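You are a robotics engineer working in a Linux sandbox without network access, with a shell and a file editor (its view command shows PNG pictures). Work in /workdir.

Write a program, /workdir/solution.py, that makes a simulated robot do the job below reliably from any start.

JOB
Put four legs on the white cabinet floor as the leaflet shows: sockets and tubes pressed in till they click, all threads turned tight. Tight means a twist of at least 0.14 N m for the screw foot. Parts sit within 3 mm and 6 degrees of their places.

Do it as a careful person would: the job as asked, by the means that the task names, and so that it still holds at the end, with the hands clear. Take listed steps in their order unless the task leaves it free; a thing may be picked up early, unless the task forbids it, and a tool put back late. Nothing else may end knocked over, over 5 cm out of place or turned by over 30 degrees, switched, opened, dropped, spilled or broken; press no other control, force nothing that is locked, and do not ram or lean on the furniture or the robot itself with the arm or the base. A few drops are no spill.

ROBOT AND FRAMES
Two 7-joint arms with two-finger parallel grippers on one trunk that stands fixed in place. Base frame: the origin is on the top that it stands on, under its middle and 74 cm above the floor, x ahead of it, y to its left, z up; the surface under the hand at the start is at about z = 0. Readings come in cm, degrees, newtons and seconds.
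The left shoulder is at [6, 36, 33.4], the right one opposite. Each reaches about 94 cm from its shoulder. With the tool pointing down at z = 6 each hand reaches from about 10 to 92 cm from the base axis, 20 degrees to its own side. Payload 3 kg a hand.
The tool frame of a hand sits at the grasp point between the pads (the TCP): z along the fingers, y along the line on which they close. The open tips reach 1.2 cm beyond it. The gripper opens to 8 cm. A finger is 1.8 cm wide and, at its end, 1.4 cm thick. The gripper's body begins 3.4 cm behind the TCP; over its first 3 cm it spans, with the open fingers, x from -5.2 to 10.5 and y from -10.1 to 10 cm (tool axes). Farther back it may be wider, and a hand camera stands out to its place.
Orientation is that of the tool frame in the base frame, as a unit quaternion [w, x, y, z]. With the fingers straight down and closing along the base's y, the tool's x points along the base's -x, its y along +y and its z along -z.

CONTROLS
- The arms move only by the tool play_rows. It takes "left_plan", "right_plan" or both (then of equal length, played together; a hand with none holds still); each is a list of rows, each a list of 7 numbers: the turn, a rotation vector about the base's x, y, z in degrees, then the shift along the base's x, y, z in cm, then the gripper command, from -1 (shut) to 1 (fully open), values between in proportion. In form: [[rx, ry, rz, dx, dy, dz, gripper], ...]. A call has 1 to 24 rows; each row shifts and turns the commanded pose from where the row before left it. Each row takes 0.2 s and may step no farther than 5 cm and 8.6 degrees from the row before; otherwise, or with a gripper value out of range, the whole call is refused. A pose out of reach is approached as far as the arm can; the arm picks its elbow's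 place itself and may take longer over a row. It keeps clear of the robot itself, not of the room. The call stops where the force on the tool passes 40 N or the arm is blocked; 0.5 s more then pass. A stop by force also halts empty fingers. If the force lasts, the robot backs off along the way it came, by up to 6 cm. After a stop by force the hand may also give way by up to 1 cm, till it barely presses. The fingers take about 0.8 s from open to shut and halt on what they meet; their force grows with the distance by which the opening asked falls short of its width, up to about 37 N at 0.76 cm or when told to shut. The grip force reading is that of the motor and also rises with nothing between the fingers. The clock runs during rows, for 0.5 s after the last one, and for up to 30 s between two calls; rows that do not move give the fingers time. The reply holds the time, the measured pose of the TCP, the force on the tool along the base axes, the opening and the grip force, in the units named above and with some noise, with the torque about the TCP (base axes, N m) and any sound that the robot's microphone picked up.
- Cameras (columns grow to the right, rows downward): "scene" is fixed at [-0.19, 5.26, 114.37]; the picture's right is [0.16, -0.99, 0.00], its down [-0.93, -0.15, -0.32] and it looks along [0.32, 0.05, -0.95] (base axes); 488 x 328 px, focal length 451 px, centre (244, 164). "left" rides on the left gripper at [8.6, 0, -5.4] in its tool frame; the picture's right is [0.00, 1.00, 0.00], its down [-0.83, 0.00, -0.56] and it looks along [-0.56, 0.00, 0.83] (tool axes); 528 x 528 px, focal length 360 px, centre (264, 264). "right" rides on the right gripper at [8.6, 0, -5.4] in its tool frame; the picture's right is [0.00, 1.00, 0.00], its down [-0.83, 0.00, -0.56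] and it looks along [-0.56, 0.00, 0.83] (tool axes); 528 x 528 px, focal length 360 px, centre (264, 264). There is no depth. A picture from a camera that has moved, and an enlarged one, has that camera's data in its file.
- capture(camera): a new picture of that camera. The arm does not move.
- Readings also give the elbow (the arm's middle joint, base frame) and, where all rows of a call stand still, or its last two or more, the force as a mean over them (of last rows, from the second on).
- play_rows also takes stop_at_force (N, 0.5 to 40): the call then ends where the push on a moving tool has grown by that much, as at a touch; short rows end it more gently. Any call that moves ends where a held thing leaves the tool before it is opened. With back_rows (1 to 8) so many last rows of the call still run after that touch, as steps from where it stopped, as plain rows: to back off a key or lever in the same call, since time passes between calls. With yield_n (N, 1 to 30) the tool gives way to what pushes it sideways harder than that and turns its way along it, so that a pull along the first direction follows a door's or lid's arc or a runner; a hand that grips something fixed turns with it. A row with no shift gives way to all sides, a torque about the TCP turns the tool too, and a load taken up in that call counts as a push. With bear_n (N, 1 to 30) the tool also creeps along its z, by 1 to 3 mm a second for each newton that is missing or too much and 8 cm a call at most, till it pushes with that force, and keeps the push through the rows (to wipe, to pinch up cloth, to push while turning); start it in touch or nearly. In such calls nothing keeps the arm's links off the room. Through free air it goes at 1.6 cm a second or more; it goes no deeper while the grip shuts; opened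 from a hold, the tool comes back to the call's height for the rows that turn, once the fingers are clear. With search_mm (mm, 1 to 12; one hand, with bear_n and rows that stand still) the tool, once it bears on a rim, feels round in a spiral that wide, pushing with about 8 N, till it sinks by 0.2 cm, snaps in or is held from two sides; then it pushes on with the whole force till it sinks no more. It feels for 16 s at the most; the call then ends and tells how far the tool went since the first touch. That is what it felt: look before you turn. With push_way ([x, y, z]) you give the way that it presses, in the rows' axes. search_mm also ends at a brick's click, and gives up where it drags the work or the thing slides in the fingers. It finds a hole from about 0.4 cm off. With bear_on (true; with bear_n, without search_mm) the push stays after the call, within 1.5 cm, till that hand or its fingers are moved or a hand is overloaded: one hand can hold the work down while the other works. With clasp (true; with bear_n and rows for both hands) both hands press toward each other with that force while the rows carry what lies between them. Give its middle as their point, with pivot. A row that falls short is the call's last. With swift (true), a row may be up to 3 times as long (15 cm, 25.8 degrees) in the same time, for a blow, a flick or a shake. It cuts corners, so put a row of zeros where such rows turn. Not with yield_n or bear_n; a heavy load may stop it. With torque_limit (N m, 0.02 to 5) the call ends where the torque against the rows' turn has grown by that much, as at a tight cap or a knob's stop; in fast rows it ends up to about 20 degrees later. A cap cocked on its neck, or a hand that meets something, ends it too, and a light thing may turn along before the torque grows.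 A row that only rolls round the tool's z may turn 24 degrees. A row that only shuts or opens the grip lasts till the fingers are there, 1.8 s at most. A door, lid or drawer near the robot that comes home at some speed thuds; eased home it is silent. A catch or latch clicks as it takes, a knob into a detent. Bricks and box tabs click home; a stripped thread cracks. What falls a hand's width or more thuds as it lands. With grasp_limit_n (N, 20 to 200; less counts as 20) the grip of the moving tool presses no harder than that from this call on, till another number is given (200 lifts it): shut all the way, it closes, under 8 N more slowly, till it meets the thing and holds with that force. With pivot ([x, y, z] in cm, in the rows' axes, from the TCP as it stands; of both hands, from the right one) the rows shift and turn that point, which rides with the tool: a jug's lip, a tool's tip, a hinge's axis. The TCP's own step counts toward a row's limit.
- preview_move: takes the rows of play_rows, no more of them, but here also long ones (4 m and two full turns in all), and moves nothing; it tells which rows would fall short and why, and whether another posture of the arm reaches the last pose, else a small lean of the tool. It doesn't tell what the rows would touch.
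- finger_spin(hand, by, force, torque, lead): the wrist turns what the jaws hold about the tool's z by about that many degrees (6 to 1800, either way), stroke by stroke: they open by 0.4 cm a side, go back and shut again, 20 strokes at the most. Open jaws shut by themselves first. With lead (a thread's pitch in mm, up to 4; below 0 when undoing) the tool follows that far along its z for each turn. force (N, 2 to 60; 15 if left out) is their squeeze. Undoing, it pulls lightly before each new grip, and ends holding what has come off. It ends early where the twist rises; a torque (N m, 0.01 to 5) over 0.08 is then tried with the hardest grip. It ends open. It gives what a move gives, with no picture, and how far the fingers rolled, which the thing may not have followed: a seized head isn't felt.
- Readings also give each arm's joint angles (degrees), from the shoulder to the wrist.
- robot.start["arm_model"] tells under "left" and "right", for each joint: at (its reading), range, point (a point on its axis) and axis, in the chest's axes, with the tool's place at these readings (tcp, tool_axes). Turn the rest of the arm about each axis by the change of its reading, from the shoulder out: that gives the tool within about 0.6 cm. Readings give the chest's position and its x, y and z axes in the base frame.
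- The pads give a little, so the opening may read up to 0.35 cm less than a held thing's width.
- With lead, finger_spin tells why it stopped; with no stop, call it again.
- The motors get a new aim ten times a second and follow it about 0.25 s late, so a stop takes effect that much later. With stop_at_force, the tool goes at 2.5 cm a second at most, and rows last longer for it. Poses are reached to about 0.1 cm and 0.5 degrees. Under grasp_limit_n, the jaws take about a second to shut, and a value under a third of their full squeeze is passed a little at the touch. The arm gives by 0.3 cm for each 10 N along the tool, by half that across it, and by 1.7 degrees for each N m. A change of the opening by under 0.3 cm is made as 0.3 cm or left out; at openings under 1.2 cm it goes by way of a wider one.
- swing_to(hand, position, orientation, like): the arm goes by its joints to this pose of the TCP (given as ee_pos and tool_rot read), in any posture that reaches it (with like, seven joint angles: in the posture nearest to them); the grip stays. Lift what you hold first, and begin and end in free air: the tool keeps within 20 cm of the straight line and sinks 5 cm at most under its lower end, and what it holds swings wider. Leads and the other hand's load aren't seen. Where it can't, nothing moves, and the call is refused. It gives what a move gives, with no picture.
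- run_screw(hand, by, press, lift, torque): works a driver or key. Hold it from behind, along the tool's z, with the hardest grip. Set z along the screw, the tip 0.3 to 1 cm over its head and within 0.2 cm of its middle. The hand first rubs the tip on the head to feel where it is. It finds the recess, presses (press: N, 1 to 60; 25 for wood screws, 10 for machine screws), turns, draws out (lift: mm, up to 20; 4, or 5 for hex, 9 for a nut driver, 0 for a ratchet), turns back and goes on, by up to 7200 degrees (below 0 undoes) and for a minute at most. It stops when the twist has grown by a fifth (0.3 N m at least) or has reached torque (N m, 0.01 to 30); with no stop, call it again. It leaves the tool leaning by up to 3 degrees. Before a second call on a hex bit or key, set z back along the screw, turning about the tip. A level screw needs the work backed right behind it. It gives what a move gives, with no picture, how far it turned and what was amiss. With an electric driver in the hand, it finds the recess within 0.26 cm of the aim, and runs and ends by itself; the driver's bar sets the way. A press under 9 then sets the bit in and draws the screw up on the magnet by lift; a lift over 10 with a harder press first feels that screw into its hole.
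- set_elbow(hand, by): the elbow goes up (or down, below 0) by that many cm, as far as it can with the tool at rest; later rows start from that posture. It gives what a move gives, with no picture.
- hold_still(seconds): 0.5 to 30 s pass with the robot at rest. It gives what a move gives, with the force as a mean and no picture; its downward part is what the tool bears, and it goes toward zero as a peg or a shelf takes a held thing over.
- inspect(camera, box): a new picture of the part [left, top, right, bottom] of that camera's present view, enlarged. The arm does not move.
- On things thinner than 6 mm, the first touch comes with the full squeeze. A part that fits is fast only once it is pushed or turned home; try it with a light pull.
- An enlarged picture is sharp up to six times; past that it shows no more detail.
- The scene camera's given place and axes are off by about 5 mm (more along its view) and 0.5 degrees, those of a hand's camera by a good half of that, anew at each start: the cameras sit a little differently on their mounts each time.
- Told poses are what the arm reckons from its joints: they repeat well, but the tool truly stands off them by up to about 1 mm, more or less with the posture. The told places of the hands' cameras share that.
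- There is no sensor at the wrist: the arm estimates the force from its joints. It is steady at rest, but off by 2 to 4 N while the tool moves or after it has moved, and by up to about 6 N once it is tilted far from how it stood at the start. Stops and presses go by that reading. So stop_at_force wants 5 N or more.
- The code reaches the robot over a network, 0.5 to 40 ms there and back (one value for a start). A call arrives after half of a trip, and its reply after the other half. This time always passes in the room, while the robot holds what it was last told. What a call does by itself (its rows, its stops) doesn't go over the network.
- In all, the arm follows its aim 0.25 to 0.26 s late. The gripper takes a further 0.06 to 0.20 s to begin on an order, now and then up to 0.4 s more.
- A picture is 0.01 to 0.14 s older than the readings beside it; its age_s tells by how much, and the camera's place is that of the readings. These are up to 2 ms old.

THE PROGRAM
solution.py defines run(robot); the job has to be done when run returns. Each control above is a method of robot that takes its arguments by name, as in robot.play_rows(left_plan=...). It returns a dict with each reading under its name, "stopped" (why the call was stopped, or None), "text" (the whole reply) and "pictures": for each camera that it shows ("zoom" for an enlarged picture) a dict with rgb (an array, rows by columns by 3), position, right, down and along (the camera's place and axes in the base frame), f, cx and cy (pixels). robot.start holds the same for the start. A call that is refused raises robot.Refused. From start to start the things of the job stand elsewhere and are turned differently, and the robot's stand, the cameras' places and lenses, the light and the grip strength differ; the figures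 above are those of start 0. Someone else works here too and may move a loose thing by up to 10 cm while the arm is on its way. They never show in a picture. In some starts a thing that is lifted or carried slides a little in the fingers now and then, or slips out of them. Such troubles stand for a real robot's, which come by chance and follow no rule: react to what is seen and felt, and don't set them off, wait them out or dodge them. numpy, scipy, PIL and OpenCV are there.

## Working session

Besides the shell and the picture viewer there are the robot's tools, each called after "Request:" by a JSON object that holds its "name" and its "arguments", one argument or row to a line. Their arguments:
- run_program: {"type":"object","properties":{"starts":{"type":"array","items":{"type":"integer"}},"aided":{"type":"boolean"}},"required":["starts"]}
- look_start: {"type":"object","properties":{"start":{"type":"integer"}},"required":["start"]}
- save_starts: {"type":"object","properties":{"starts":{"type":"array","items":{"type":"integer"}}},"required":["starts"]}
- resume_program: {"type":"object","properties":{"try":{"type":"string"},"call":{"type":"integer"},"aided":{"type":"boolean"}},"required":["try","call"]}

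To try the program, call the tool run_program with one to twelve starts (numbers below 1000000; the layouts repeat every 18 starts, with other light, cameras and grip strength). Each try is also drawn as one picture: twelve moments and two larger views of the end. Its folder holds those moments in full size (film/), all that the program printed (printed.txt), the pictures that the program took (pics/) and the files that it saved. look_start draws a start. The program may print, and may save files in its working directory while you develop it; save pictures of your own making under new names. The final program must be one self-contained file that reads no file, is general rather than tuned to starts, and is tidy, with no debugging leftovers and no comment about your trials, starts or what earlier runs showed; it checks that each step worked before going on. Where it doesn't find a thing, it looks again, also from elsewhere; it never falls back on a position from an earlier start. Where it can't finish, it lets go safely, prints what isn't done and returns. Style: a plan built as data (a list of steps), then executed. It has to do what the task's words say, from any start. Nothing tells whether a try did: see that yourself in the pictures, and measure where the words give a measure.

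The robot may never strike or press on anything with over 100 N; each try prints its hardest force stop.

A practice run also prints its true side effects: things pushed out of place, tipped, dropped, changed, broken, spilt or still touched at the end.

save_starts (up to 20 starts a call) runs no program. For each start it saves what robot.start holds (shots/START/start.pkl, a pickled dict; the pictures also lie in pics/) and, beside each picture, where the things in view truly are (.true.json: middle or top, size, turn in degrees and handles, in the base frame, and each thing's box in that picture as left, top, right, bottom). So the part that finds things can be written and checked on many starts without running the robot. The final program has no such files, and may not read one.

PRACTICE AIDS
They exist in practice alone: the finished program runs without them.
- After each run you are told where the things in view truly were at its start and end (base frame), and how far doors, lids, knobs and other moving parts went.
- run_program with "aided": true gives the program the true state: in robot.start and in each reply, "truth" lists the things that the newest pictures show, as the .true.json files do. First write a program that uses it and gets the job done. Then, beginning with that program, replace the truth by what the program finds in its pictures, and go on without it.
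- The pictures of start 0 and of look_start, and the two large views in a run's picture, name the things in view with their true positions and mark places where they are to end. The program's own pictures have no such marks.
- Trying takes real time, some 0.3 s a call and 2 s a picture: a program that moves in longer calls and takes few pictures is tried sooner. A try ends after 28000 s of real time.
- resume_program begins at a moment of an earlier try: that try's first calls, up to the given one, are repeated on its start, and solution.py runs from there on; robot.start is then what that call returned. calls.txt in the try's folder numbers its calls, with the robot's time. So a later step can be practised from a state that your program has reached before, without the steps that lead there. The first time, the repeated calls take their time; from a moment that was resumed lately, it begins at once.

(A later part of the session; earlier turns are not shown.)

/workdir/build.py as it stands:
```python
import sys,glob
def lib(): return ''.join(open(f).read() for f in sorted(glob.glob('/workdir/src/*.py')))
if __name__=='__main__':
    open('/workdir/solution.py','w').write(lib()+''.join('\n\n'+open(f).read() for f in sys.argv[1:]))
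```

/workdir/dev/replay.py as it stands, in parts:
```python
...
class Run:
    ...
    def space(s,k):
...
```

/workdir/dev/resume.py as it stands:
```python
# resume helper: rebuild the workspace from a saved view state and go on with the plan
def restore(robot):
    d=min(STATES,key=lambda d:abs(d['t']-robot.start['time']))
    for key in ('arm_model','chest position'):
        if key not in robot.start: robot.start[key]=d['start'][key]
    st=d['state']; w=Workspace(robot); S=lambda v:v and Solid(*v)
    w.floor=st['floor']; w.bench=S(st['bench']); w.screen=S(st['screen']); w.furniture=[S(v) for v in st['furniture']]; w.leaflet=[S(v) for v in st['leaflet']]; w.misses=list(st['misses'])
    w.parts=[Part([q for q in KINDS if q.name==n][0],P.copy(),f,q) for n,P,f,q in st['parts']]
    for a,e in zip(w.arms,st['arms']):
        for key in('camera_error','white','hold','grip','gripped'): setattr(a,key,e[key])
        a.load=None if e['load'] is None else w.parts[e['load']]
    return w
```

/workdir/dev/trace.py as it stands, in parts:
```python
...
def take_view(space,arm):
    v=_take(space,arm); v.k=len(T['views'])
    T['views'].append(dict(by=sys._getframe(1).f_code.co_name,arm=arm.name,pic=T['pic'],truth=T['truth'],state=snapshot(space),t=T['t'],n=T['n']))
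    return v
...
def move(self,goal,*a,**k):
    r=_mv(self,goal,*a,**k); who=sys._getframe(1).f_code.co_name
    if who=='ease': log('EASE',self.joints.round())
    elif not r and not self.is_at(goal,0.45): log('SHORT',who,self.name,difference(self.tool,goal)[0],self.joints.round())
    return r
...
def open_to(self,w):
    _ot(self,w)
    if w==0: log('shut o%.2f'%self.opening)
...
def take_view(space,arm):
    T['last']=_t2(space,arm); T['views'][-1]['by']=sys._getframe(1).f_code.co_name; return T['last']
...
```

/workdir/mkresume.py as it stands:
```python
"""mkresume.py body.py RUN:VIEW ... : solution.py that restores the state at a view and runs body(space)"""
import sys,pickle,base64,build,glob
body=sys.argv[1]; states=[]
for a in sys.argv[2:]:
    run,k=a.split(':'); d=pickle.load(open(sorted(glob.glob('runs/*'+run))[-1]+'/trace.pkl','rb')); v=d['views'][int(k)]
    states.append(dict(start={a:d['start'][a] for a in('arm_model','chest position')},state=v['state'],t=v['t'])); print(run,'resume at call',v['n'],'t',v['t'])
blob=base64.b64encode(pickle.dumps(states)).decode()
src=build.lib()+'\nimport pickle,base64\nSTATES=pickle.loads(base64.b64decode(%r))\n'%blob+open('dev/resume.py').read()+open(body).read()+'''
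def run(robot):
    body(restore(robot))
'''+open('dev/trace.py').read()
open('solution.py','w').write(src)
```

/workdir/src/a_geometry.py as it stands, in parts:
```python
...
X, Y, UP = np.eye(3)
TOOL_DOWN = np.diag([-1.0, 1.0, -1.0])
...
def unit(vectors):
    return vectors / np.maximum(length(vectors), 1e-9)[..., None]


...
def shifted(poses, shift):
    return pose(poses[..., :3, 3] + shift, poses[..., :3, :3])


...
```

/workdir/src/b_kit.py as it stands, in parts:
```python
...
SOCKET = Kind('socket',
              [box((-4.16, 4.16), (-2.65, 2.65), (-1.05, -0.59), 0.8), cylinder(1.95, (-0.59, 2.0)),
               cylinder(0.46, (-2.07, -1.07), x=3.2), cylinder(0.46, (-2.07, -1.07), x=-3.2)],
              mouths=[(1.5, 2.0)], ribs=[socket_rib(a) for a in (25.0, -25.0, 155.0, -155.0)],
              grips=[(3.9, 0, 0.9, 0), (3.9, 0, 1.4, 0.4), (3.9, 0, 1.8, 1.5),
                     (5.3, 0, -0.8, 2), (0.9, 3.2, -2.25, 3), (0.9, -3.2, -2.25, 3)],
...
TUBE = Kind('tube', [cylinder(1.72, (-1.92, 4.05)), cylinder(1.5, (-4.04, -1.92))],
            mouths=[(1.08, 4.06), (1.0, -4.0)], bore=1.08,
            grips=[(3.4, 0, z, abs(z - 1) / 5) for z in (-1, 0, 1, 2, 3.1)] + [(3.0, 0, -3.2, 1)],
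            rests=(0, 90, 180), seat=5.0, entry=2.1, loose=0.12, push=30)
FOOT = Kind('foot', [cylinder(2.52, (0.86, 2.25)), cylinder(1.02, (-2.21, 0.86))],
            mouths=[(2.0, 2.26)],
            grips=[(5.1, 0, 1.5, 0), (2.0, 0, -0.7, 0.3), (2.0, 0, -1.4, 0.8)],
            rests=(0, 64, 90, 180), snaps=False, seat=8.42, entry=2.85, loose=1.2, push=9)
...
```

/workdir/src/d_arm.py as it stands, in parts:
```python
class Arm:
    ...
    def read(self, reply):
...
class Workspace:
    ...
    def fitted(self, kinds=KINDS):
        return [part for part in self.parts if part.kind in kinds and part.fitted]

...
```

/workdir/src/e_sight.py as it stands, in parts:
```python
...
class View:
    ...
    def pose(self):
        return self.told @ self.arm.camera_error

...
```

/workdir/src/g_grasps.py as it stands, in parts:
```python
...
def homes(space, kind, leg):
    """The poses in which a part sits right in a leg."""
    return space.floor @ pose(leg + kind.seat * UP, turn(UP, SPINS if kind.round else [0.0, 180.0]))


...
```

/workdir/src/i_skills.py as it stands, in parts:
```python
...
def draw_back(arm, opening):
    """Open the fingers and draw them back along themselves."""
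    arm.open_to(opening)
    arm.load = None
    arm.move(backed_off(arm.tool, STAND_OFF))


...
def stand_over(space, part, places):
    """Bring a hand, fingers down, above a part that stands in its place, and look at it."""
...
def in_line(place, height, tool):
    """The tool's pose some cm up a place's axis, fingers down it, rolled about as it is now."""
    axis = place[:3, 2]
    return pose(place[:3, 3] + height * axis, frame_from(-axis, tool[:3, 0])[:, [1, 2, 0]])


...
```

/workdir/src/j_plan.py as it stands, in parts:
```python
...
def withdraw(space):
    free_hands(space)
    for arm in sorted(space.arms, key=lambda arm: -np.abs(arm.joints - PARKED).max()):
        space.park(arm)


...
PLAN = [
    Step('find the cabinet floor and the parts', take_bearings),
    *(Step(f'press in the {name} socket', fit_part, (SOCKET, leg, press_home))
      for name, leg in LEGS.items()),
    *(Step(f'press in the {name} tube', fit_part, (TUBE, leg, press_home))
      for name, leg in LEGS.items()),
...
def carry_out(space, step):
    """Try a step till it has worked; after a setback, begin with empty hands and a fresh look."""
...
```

```bash
cd /workdir && cat > dev/lift.py <<'EOF'
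def go_on(space):
    to_do=PLAN[1+len(space.fitted()):]
    while to_do and carry_out(space,to_do[0]): to_do.pop(0)
    withdraw(space); print('left',[s.name for s in to_do])
def body(space):
    part=space.fitted()[-1]
    places=homes(space,part.kind,(part.middle-space.floor[:3,3])@space.floor[:3,:3]*[1,1,0])
    arm=stand_over(space,part,places)
    z={SOCKET:1.2,TUBE:3.0,FOOT:1.5}[part.kind]
    goal=pose(part.middle+(z+.3)*UP,TOOL_DOWN) if part.kind is SOCKET else in_line(places[0],z+.3,arm.tool)
    arm.move(shifted(goal,5*UP)); arm.open_to(7); arm.move(goal); arm.open_to(0)
    out=unit((part.middle-space.floor[:3,3])*[0,1,0])
    arm.move(shifted(arm.tool,2.2*UP),stop_at_force=30); arm.move(shifted(arm.tool,0.9*out+0.3*X),stop_at_force=25)
    arm.move(shifted(arm.tool,-1.0*UP),stop_at_force=8)
    draw_back(arm,8)
    take_view(space,arm); log('TRUTH',[(t['name'],t['centre'],t.get('tilt')) for t in T['truth'] if 'centre' in t and ('floor' in t['name'] or 'socket' in t['name'])])
    go_on(space)
EOF
cat > t_steps.py <<'EOF'
exec(open('/workdir/dev/replay.py').read())
for name in sys.argv[1:]:
    r=Run(name); seen=set()
    for k,e in enumerate(r.views):
        n=sum(p[2] for p in e['state']['parts'])
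        if n not in seen and e['by']=='views_round': seen.add(n); print(name,'fitted',n,'view',k,'call',e['n'],'t',e['t'])
EOF
python t_steps.py 043_start242 043_start245
```

```text
043_start242 fitted 0 view 19 call 65 t 94.9
043_start242 fitted 1 view 24 call 97 t 146.4
043_start242 fitted 2 view 31 call 140 t 212.0
043_start242 fitted 3 view 36 call 171 t 259.4
043_start242 fitted 4 view 41 call 202 t 312.9
043_start242 fitted 5 view 46 call 234 t 372.7
043_start242 fitted 6 view 51 call 264 t 418.1
043_start242 fitted 7 view 56 call 300 t 480.0
043_start242 fitted 8 view 63 call 344 t 558.0
043_start242 fitted 9 view 73 call 410 t 754.0
043_start242 fitted 10 view 83 call 476 t 967.2
043_start242 fitted 11 view 123 call 652 t 1329.0
043_start242 fitted 12 view 133 call 722 t 1533.9
043_start245 fitted 0 view 19 call 65 t 94.3
043_start245 fitted 1 view 24 call 95 t 140.9
043_start245 fitted 2 view 29 call 125 t 185.7
043_start245 fitted 3 view 34 call 158 t 258.1
043_start245 fitted 4 view 39 call 191 t 334.0
043_start245 fitted 5 view 44 call 220 t 378.6
043_start245 fitted 6 view 49 call 251 t 432.1
043_start245 fitted 7 view 54 call 286 t 495.2
043_start245 fitted 8 view 110 call 532 t 944.2
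043_start245 fitted 9 view 120 call 601 t 1155.3
043_start245 fitted 10 view 130 call 672 t 1371.9
043_start245 fitted 11 view 140 call 747 t 1579.9
043_start245 fitted 12 view 154 call 845 t 1841.1
```

```bash
cd /workdir && python mkresume.py dev/lift.py 043_start242:31 043_start242:46 043_start245:110
```

```text
043_start242 resume at call 140 t 212.0
043_start242 resume at call 234 t 372.7
043_start245 resume at call 532 t 944.2
```

Request:
{"name": "resume_program", "arguments": {
  "try": "043_start242",
  "call": 234,
  "aided": true
}}

```text
start 242: the program ran to its end; ended at 1701 s after 597 calls; force stops 4, the hardest at 47 N; side effects: none; picture: runs/048_start242/film.png
truly, at the start (base frame, cm): leg socket middle [28.0, 26.5, 3.8], turned -90.0 degrees; leg socket middle [36.0, 47.2, 2.0], turned 95.0 degrees; leg socket middle [18.6, -23.0, 2.8], turned 66.0 degrees; leg socket middle [27.4, -40.0, 2.9], turned -179.0 degrees; leg tube middle [40.6, 30.9, 3.2], turned -81.0 degrees; leg tube middle [46.4, 44.6, 3.2], turned 105.0 degrees; leg tube middle [41.7, -18.9, 3.2], turned -166.0 degrees; leg tube middle [42.9, -37.7, 3.2], turned 9.0 degrees; screw foot middle [47.2, 29.8, 3.8], turned -19.0 degrees; screw foot middle [46.7, 37.0, 3.8], turned -90.0 degrees; screw foot middle [49.9, -29.6, 3.8], turned 95.0 degrees; screw foot middle [51.6, -39.8, 3.8], turned 57.0 degrees; leg leaflet middle [63.2, 4.9, 13.3], turned -90.0 degrees; leg kit board middle [35.5, 2.0, 1.8], turned -90.0 degrees; cabinet floor middle [33.7, 2.0, 2.4], turned -90.0 degrees
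truly, at the end (base frame, cm): leg socket middle [40.9, -9.6, 4.7], turned -89.0 degrees; leg socket middle [40.5, 13.4, 4.6], turned 91.0 degrees; leg socket middle [25.5, 13.1, 5.3], turned -89.0 degrees; leg socket middle [25.9, -9.9, 5.4], turned 91.0 degrees; leg tube middle [25.7, 13.1, 9.3], turned -29.0 degrees; leg tube middle [40.7, 13.4, 8.6], turned 73.0 degrees; leg tube middle [26.1, -9.9, 9.4], turned 135.0 degrees; leg tube middle [41.1, -9.6, 8.7], turned -90.0 degrees; screw foot middle [40.8, 13.4, 12.0], turned -62.0 degrees; screw foot middle [25.8, 13.2, 12.7], turned -119.0 degrees; screw foot middle [26.2, -9.8, 12.8], turned 155.0 degrees; screw foot middle [41.2, -9.6, 12.1], turned 88.0 degrees
Setback in "press in the near left tube": the tube was not seen standing in its place.
Setback in "screw in the far left foot": a foot no longer lies where it was seen.
left []
```

```bash
cd /workdir; grep -v "^            [stf]" runs/048_start242/log.txt | grep -v "recognise\|next_grasp\|shut o" | cut -c1-260 | head -120
```

```text
 381.3  check_in_place -> ([0], 'socket [26.17 -9.51  4.5 ] t0 q0.86', array([0.07, 0.13, 0.27]), 'err [-0.03 -0.01  0.2 ] tilt 0.2/0') (0.0s cpu)
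 392.0  . play_r [8] [ 26.11 -10.1    7.37] F [ 1.4 -0.8 -1.1] o3.82 ['stopped in row 1 (right hand): felt']
 397.5  TRUTH [('leg socket', [41.1, -9.6, 5.0], 3), ('leg socket', [40.3, 13.4, 4.7], 3), ('leg socket', [25.4, 12.9, 5.4], 3), ('leg socket', [26.1, -10.1, 5.7], 3), ('cabinet floor', [33.1, 1.6, 3.3], 3)]
 397.5  fit_part ======== tube [ 7.5 11.5  0. ] call 17
 418.0   pick_up left tube [46.35 44.69  3.17] t90 q0.67 fit c5.3 w3.4 z2.0 s0.0 p75 slant21 o5.6
 429.2   pick_up -> o3.33 (0.0s cpu)
 434.5     look_at_load -> v5 moved 0.22 hold [-2.02  0.    0.75] axis [ 0.97  0.   -0.23] q0.94 err [-0.02  0.04 -0.03] tilt 1.5/3 (0.4s cpu)
 437.5    look_at_load -> v6 moved 0.07 hold [-1.96  0.    0.74] axis [ 0.97  0.   -0.23] q0.94 err [-0.07  0.07  0.  ] tilt 0.2/2 (0.1s cpu)
 440.8    . play_r [6] [41.2  13.82 12.87] F [-0.7 -2.9  1.5] o3.31 ['stopped in row 3 (left hand): felt']
 457.9    . play_r [10, 4] [40.65 13.69 10.75] F [-1.7 -1.5  2.9] o3.31 ['the left went: [-0.57, -0.13, -2.12]', 'stopped in row 3 (left hand): it sank and bears again, or is held from']
 459.6    look_at_load -> v7 moved 0.13 hold [-1.95  0.    0.78] axis [ 0.97  0.   -0.25] q0.92 err [-0.    0.09 -0.08] tilt 1.3/1 (0.2s cpu)
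 459.6    let go tube [40.4  13.39  8.72] t1 q0.67 tool [40.49 13.69 10.8 ]
 464.0   put_in -> (False, 'tube [41.18 13.55  8.42] t0 q0.67') (0.9s cpu)
 464.0   press_home 
 469.8    check_in_place -> ([8], 'tube [40.77 13.48  8.34] t2 q0.64', array([0.42, 0.04, 2.29]), 'err [ 0.27  0.18 -0.36] tilt 2.3/3') (0.0s cpu)
 475.0    . play_r [6] [41.17 13.55 14.02] F [-1.1  0.5  1.1] o1.44 ['stopped in row 9 (left hand): felt']
 478.5    . play_r [40] [41.28 13.52 13.92] F [-0.3 -1.2  3.3] o1.44 ['heard: snap', 'stopped in row 15 (left hand): the force on the tool passed its limit ']
 481.9  fit_part ======== tube [-7.5 11.5  0. ] call 63
 497.3   pick_up left tube [40.61 30.91  3.21] t91 q0.68 fit c7.2 w3.4 z1.0 s0.5 p75 slant16 o5.6
 508.0   pick_up -> o3.25 (0.0s cpu)
 515.8     look_at_load -> v12 moved 0.13 hold [-1.06  0.    1.12] axis [ 0.96  0.   -0.26] q0.90 err [-0.01 -0.05 -0.04] tilt 0.4/1 (0.1s cpu)
 518.5    look_at_load -> v13 moved 0.02 hold [-1.04  0.    1.12] axis [ 0.96  0.   -0.26] q0.90 err [-0.03 -0.04 -0.03] tilt 0.6/1 (0.2s cpu)
 519.7    . play_r [15] [25.96 12.75 12.78] F [-0.3  1.3  1. ] o3.25 ['stopped in row 1 (left hand): felt']
 520.6    . play_r [6] [25.97 12.73 12.8 ] F [0.4 0.9 0.3] o3.25 ['stopped in row 2 (left hand): felt']
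 534.4    . play_r [10, 4] [25.42 12.43 10.74] F [0.7 1.5 0.1] o3.25 ['the left went: [-0.56, -0.28, -2.03]', 'stopped in row 3 (left hand): it sank and bears again, or is held from']
 536.2    look_at_load -> SLID v14 moved 0.64 hold [-1.14  0.    0.98] axis [ 0.99  0.   -0.16] q0.84 err [ 0.01 -0.03 -0.09] tilt 5.8/5 (0.4s cpu)
 536.2    let go tube [25.51 13.17  9.41] t6 q0.68 tool [25.34 12.54 10.77]
 540.8   put_in -> (False, 'tube [26.18 13.53  8.42] t0 q0.68') (1.1s cpu)
 540.8   press_home 
 546.2     SETBACK in check_in_place : the tube was not seen standing in its place view 15 call 98
 546.2  survey 
 603.6   FLOOR MOVED q [1.25 1.25 0.37] xy 1.09 z 1.29 at [33.14  1.66  4.01] tilt 2.8 legs [40.96 -9.62  3.69] [40.29 13.37  3.58] [25.31 12.94  4.32] [ 25.98 -10.05   4.43]
 603.6   note_parts -> views [16, 17, 18, 19, 20, 21, 22, 23, 24, 25, 26, 27, 28, 29, 30, 31, 32, 33]
 603.6  fit_part ======== tube [-7.5 11.5  0. ] call 153
 603.6   press_home 
 630.0    check_in_place -> ([34], 'tube [25.66 13.11  9.15] t4 q0.98', array([ 0.18, -0.15,  1.25]), 'err [ 0.06  0.11 -0.25] tilt 3.6/3') (0.0s cpu)
 635.5    . play_r [6] [25.75 13.   14.75] F [-0.5  0.1  1.1] o1.47 ['stopped in row 10 (left hand): felt']
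 638.5    . play_r [40] [25.79 12.98 14.61] F [-0.2  1.   4.4] o1.46 ['heard: snap', 'stopped in row 13 (left hand): the force on the tool passed its limit ']
 642.1  fit_part ======== tube [ -7.5 -11.5   0. ] call 166
 662.3   pick_up right tube [ 41.66 -18.98   3.16] t90 q0.65 fit c6.8 w3.4 z-1.0 s0.0 p60 slant30 o5.6
 672.4   pick_up -> o3.28 (0.0s cpu)
 678.2     look_at_load -> v38 moved 0.04 hold [ 0.88  0.   -0.2 ] axis [ 0.87  0.   -0.5 ] q1.07 err [-0.07  0.04 -0.09] tilt 2.7/3 (0.2s cpu)
 681.0    look_at_load -> v39 moved 0.09 hold [ 0.82  0.   -0.15] axis [ 0.87  0.   -0.5 ] q0.85 err [-0.03  0.01 -0.11] tilt 2.8/3 (0.1s cpu)
 686.4    . play_r [6] [26.   -9.8   8.81] F [ 1.8 -1.1  0.4] o3.28 ['stopped in row 12 (right hand): felt']
 689.4    . play_r [30] [25.95 -9.76  8.78] F [ 5.7 -1.   3.8] o3.28 ['stopped in row 8 (right hand): felt']
 690.4    look_at_load -> v40 moved 0.02 hold [ 0.82  0.   -0.13] axis [ 0.87  0.   -0.5 ] q0.87 err [-0.05 -0.03 -0.14] tilt 2.9/3 (0.4s cpu)
 690.4    let go tube [ 26.15 -10.03   9.56] t3 q0.65 tool [25.95 -9.78  8.79]
 695.0   put_in -> (False, 'tube [ 26.23 -10.02   9.55] t3 q0.65') (1.0s cpu)
 695.0   press_home 
 700.8    check_in_place -> ([41], 'tube [ 26.29 -10.     9.55] t3 q0.89', array([0.06, 0.13, 0.61]), 'err [0.09 0.   0.05] tilt 3.0/3') (0.0s cpu)
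 706.3    . play_r [6] [26.48 -9.99 14.81] F [0.7 0.8 2. ] o1.51 ['stopped in row 10 (right hand): felt']
 709.2    . play_r [40] [26.48 -9.92 14.71] F [ 2.2 -2.3  3.8] o1.50 ['heard: snap', 'stopped in row 12 (right hand): the force on the tool passed its limit']
 712.8  fit_part ======== foot [  7.5 -11.5   0. ] call 211
 728.4   pick_up right foot [ 51.73 -39.89   3.79] t1 q0.78 fit c1.1 w5.1 z1.5 s0.0 p15 slant14 o7.3
 738.7   pick_up -> o5.04 (0.0s cpu)
 742.1     look_at_load -> v45 moved 0.05 hold [-0.37  0.    1.76] axis [ 0.25 -0.   -0.97] q0.73 err [ 0.15 -0.   -0.04] tilt 3.5/4 (0.4s cpu)
 745.8    look_at_load -> v46 moved 0.02 hold [-0.39  0.    1.75] axis [ 0.25 -0.   -0.97] q0.73 err [ 0.16 -0.11  0.03] tilt 3.0/4 (0.4s cpu)
 750.1    . play_r [6] [41.62 -9.55 16.64] F [ 3.4 -2.7  0. ] o5.03 ['stopped in row 6 (right hand): felt']
 754.1    . play_r [10, 4] [41.74 -9.69 14.99] F [1.2 0.5 2.1] o5.03 ['the right went: [0.07, -0.1, -1.59]', 'stopped in row 3 (right hand): it sank and bears again, or is held fro']
 756.1    . play_r [9] [41.67 -9.66 15.06] F [ 3.6 -0.5  2.1] o5.02 ['stopped in row 4 (right hand): felt']
 757.1    look_at_load -> v47 moved 0.03 hold [-0.4   0.    1.76] axis [ 0.25 -0.   -0.97] q0.75 err [ 0.14 -0.06 -0.04] tilt 2.4/3 (0.4s cpu)
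 757.1    let go foot [41.54 -9.66 13.26] t2 q0.78 tool [41.67 -9.67 15.06]
 761.8   put_in -> (False, 'foot [41.37 -9.56 13.3 ] t3 q0.78') (1.4s cpu)
 761.8   screw_tight 
 765.5    check_in_place -> ([48], 'foot [41.44 -9.58 13.34] t4 q0.83', array([0.02, 1.24, 1.29]), 'err [0.04 0.02 0.04] tilt 4.0/3') (0.0s cpu)
 812.2    spin right [  8.   3.  28. 147.   0.  32.  36.] 14.64 ['fingers rolled: 540.0']
 820.0    check_in_place -> ([49], 'foot [41.47 -9.58 12.87] t4 q0.85', array([0.06, 0.77, 1.6 ]), 'err [0.07 0.02 0.07] tilt 4.4/3') (0.0s cpu)
 867.2    spin right [  8.   4.  28. 147.   0.  32.  36.] 14.08 ['fingers rolled: 540.0']
 875.1    check_in_place -> ([50], 'foot [41.49 -9.61 12.39] t4 q0.90', array([0.11, 0.29, 1.72]), 'err [ 0.09 -0.01 -0.01] tilt 4.4/3') (0.0s cpu)
 919.2    spin right [  3.   5.  33. 147.  -2.  31. -13.] 13.63 ['fingers rolled: 346.0']
 924.7    check_in_place -> ([51], 'foot [41.37 -9.58 12.08] t4 q0.89', array([ 0.02, -0.02,  1.01]), 'err [-0.03  0.02 -0.02] tilt 3.8/3') (0.0s cpu)
 924.7  fit_part ======== foot [ 7.5 11.5  0. ] call 281
 941.2  survey 
1002.3   FLOOR  q [1.16 1.16 0.48] xy 0.16 z 0.03 at [33.21  1.71  4.01] tilt 2.9 legs [40.98 -9.61  3.68] [40.42 13.39  3.6 ] [25.44 13.02  4.35] [26.01 -9.97  4.43]
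1002.3   note_parts -> views [55, 56, 57, 58, 59, 60, 61, 62, 63, 64, 65, 66, 67, 68, 69, 70, 71, 72]
1002.3  fit_part ======== foot [ 7.5 11.5  0. ] call 349
1040.5   pick_up left foot [47.08 29.78  3.76] t1 q0.84 fit c1.2 w5.1 z1.5 s0.0 p15 slant14 o7.3
1052.8   pick_up -> o5.15 (0.0s cpu)
1055.9     look_at_load -> v76 moved 0.10 hold [-0.47  0.    1.71] axis [ 0.26 -0.   -0.97] q0.62 err [ 0.01 -0.02 -0.09] tilt 2.6/3 (0.4s cpu)
1059.6    look_at_load -> v77 moved 0.03 hold [-0.46  0.    1.74] axis [ 0.25 -0.   -0.97] q0.71 err [-0.01 -0.02 -0.08] tilt 3.2/4 (0.4s cpu)
1063.9    . play_r [6] [40.91 13.36 16.44] F [1.9 0.5 2. ] o5.13 ['stopped in row 6 (left hand): felt']
1067.6    . play_r [10, 4] [40.99 13.39 14.9 ] F [-1.9  1.   1.8] o5.13 ['the left went: [0.09, 0.02, -1.51]', 'stopped in row 3 (left hand): it sank and bears again, or is held from']
1069.7    . play_r [9] [41.01 13.38 14.91] F [-1.2  0.5  1.4] o5.13 ['stopped in row 4 (left hand): felt']
1070.7    look_at_load -> v78 moved 0.01 hold [-0.46  0.    1.73] axis [ 0.25 -0.   -0.97] q0.77 err [-0.07 -0.04 -0.08] tilt 2.6/3 (0.4s cpu)
1070.7    let go foot [40.93 13.36 13.12] t3 q0.84 tool [41.01 13.38 14.91]
1075.4   put_in -> (False, 'foot [40.7  13.43 13.19] t3 q0.84') (1.4s cpu)
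1075.4   screw_tight 
1078.7    check_in_place -> ([79], 'foot [40.88 13.46 13.18] t4 q0.88', array([0.13, 1.19, 1.57]), 'err [-0.02  0.06 -0.02] tilt 3.7/3') (0.0s cpu)
1125.9    spin left [ 34.  -1.  -2. 152.   3.  31. -60.] 14.57 ['fingers rolled: 540.0']
1133.5    check_in_place -> ([80], 'foot [40.81 13.51 12.77] t4 q0.91', array([0.1 , 0.78, 1.95]), 'err [0.01 0.11 0.07] tilt 3.6/3') (0.0s cpu)
1182.7    spin left [ 20.  -0.  12. 152.   4.  31. -61.] 14.03 ['fingers rolled: 540.0']
1189.8    check_in_place -> ([81], 'foot [40.73 13.51 12.37] t3 q0.91', array([0.08, 0.38, 2.27]), 'err [0.03 0.11 0.07] tilt 3.5/3') (0.0s cpu)
1235.5    spin left [ 21.   0.  12. 153.   4.  29. -16.] 13.78 ['fingers rolled: 354.0']
1240.8    check_in_place -> ([82], 'foot [40.71 13.58 12.07] t4 q0.89', array([0.15, 0.09, 2.2 ]), 'err [0.01 0.18 0.07] tilt 3.8/3') (0.0s cpu)
1240.8  fit_part ======== foot [-7.5 11.5  0. ] call 422
1256.0   pick_up left foot [46.67 36.96  3.75] t1 q0.90 fit c1.9 w5.1 z1.5 s0.0 p30 slant29 o7.3
1265.9   pick_up -> o5.08 (0.0s cpu)
1269.1     look_at_load -> v86 moved 0.06 hold [-0.71  0.    1.63] axis [ 0.5  -0.   -0.87] q0.77 err [ 0.05 -0.02 -0.01] tilt 2.7/3 (0.4s cpu)
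1272.1    look_at_load -> v87 moved 0.02 hold [-0.72  0.    1.64] axis [ 0.5  -0.   -0.87] q0.77 err [-0.   -0.05 -0.03] tilt 2.7/3 (0.3s cpu)
1276.3    . play_r [6] [25.96 12.83 17.14] F [-0.4  1.9  1. ] o5.08 ['stopped in row 6 (left hand): felt']
1279.5    . play_r [10, 4] [25.97 12.84 15.62] F [-0.3  0.8  1.4] o5.08 ['the left went: [-0.01, 0.04, -1.48]', 'stopped in row 3 (left hand): it sank and bears again, or is held from']
1281.4    . play_r [9] [25.96 12.84 15.62] F [-0.4  1.2  1.6] o5.08 ['stopped in row 3 (left hand): felt']
1282.4    look_at_load -> v88 moved 0.02 hold [-0.72  0.    1.63] axis [ 0.5  -0.   -0.87] q0.82 err [ 0.01 -0.09 -0.05] tilt 2.7/3 (0.4s cpu)
1282.4    let go foot [25.81 13.01 13.85] t3 q0.90 tool [25.95 12.84 15.62]
1287.2   put_in -> (False, 'foot [25.72 12.99 13.93] t3 q0.90') (1.2s cpu)
1287.2   screw_tight 
1290.9    check_in_place -> ([89], 'foot [25.79 13.11 13.88] t4 q0.86', array([0.11, 1.16, 1.05]), 'err [-0.01  0.01 -0.02] tilt 3.6/3') (0.0s cpu)
1330.0    spin left [  70.  -23.  -27.  171.  -16.   32. -166.] 15.3 ['fingers rolled: 540.0']
1339.4    check_in_place -> ([90], 'foot [25.76 13.07 13.58] t3 q0.88', array([0.07, 0.85, 1.78]), 'err [-0.04 -0.03  0.08] tilt 2.8/3') (0.0s cpu)
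1389.1    spin left [  67.  -21.  -23.  172.  -12.   31. -125.] 14.91 ['fingers rolled: 540.0']
1398.0    check_in_place -> ([91], 'foot [25.74 13.12 13.11] t3 q0.92', array([0.13, 0.38, 2.3 ]), 'err [0.04 0.02 0.11] tilt 2.6/3') (0.0s cpu)
1445.3    spin left [ 61. -20. -16. 172.  -6.  29. -86.] 14.52 ['fingers rolled: 366.0']
1450.5    check_in_place -> ([92], 'foot [25.84 13.18 12.82] t3 q0.91', array([0.22, 0.1 , 2.02]), 'err [0.04 0.08 0.12] tilt 2.8/3') (0.0s cpu)
1450.5  fit_part ======== foot [ -7.5 -11.5   0. ] call 494
1468.8   pick_up right foot [ 42.08 -27.84   3.35] t64 q0.68 fit c3.3 w5.1 z1.5 s-0.0 p45 slant23 o6.1
1480.4   pick_up -> o5.10 (0.0s cpu)
1480.4     REFUSED [-90.  40. 109. 156. -32.  77. -80.] [-26.  -3.  70. 155.  -9.  75. -82.]
1490.6     look_at_load -> v96 moved 0.06 hold [-1.1   0.    1.33] axis [ 0.7  -0.   -0.71] q0.56 err [ 0.04 -0.09  0.04] tilt 2.9/2 (0.4s cpu)
1493.7    look_at_load -> v97 moved 0.01 hold [-1.09  0.    1.34] axis [ 0.7  -0.   -0.71] q0.57 err [ 0.05 -0.11  0.08] tilt 2.9/2 (0.4s cpu)
1499.0    . play_r [6] [26.27 -9.79 15.74] F [ 0.7 -0.7  1.4] o5.10 ['stopped in row 11 (right hand): felt']
```

View /workdir/runs/048_start242/film.png

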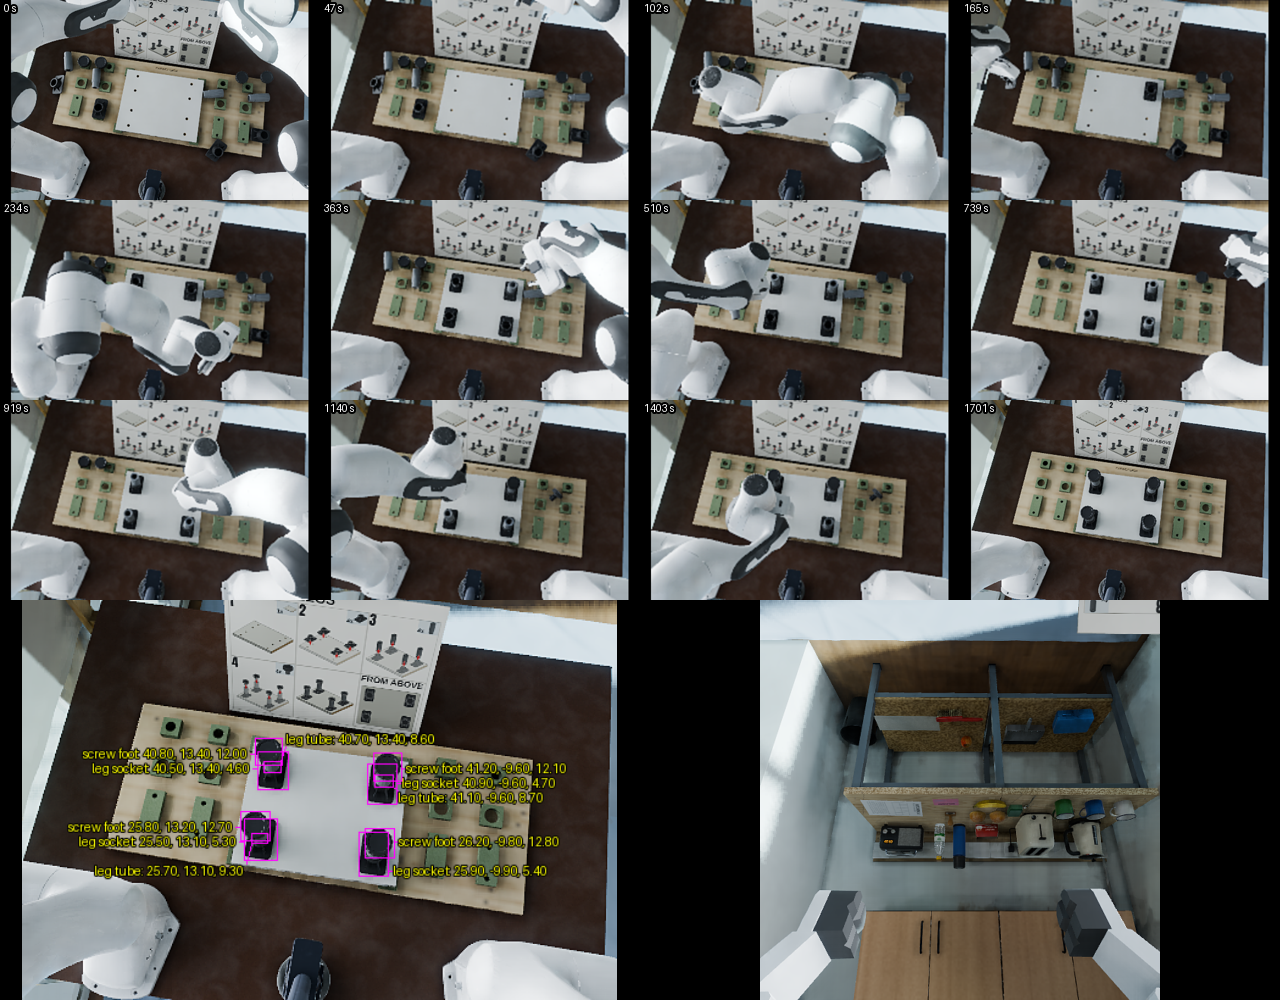

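Request:
{"name": "resume_program", "arguments": {
  "try": "043_start242",
  "call": 140,
  "aided": true
}}

```text
start 242: the program ran to its end; ended at 2688 s after 1384 calls; force stops 2, the hardest at 42 N; side effects: none; picture: runs/049_start242/film.png
truly, at the start (base frame, cm): leg socket middle [28.0, 26.5, 3.8], turned -90.0 degrees; leg socket middle [36.0, 47.2, 2.0], turned 95.0 degrees; leg socket middle [18.6, -23.0, 2.8], turned 66.0 degrees; leg socket middle [27.4, -40.0, 2.9], turned -179.0 degrees; leg tube middle [40.6, 30.9, 3.2], turned -81.0 degrees; leg tube middle [46.4, 44.6, 3.2], turned 105.0 degrees; leg tube middle [41.7, -18.9, 3.2], turned -166.0 degrees; leg tube middle [42.9, -37.7, 3.2], turned 9.0 degrees; screw foot middle [47.2, 29.8, 3.8], turned -19.0 degrees; screw foot middle [46.7, 37.0, 3.8], turned -90.0 degrees; screw foot middle [49.9, -29.6, 3.8], turned 95.0 degrees; screw foot middle [51.6, -39.8, 3.8], turned 57.0 degrees; leg leaflet middle [63.2, 4.9, 13.3], turned -90.0 degrees; leg kit board middle [35.5, 2.0, 1.8], turned -90.0 degrees; cabinet floor middle [33.7, 2.0, 2.4], turned -90.0 degrees
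truly, at the end (base frame, cm): leg socket middle [41.2, -9.5, 4.3], turned -90.0 degrees; leg socket middle [37.2, 22.9, 4.1], turned 125.0 degrees; leg socket middle [26.2, 13.5, 4.3], turned -90.0 degrees; leg socket middle [26.2, -9.5, 4.3], turned 90.0 degrees; leg tube middle [26.2, 13.5, 8.3], turned -29.0 degrees; leg tube middle [41.2, 13.5, 8.3], turned -179.0 degrees; leg tube middle [41.2, -9.5, 8.3], turned -90.0 degrees; screw foot middle [26.2, -9.5, 11.7], turned -66.0 degrees; screw foot middle [26.2, 13.5, 11.7], turned 166.0 degrees; screw foot middle [41.2, 13.5, 11.7], turned 157.0 degrees; screw foot middle [41.2, -9.5, 11.7], turned 133.0 degrees
Setback in "press in the far left tube": the tube did not go into its place.
Setback in "press in the far left tube": the tube did not go into its place.
Setback in "check the far left leg": a part of the leg was not seen to sit right.
Setback in "check the far left leg": a part of the leg was not seen to sit right.
Setback in "check the far left leg": a part of the leg was not seen to sit right.
Setback in "check the far left leg": a part of the leg was not seen to sit right.
Setback in "check the far left leg": a part of the leg was not seen to sit right.
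Setback in "check the far left leg": a part of the leg was not seen to sit right.
Setback in "check the far left leg": a part of the leg was not seen to sit right.
Setback in "check the far left leg": a part of the leg was not seen to sit right.
Setback in "check the far left leg": a part of the leg was not seen to sit right.
Setback in "check the far left leg": a part of the leg was not seen to sit right.
left ['check the far left leg', 'check the near left leg', 'check the near right leg']
```

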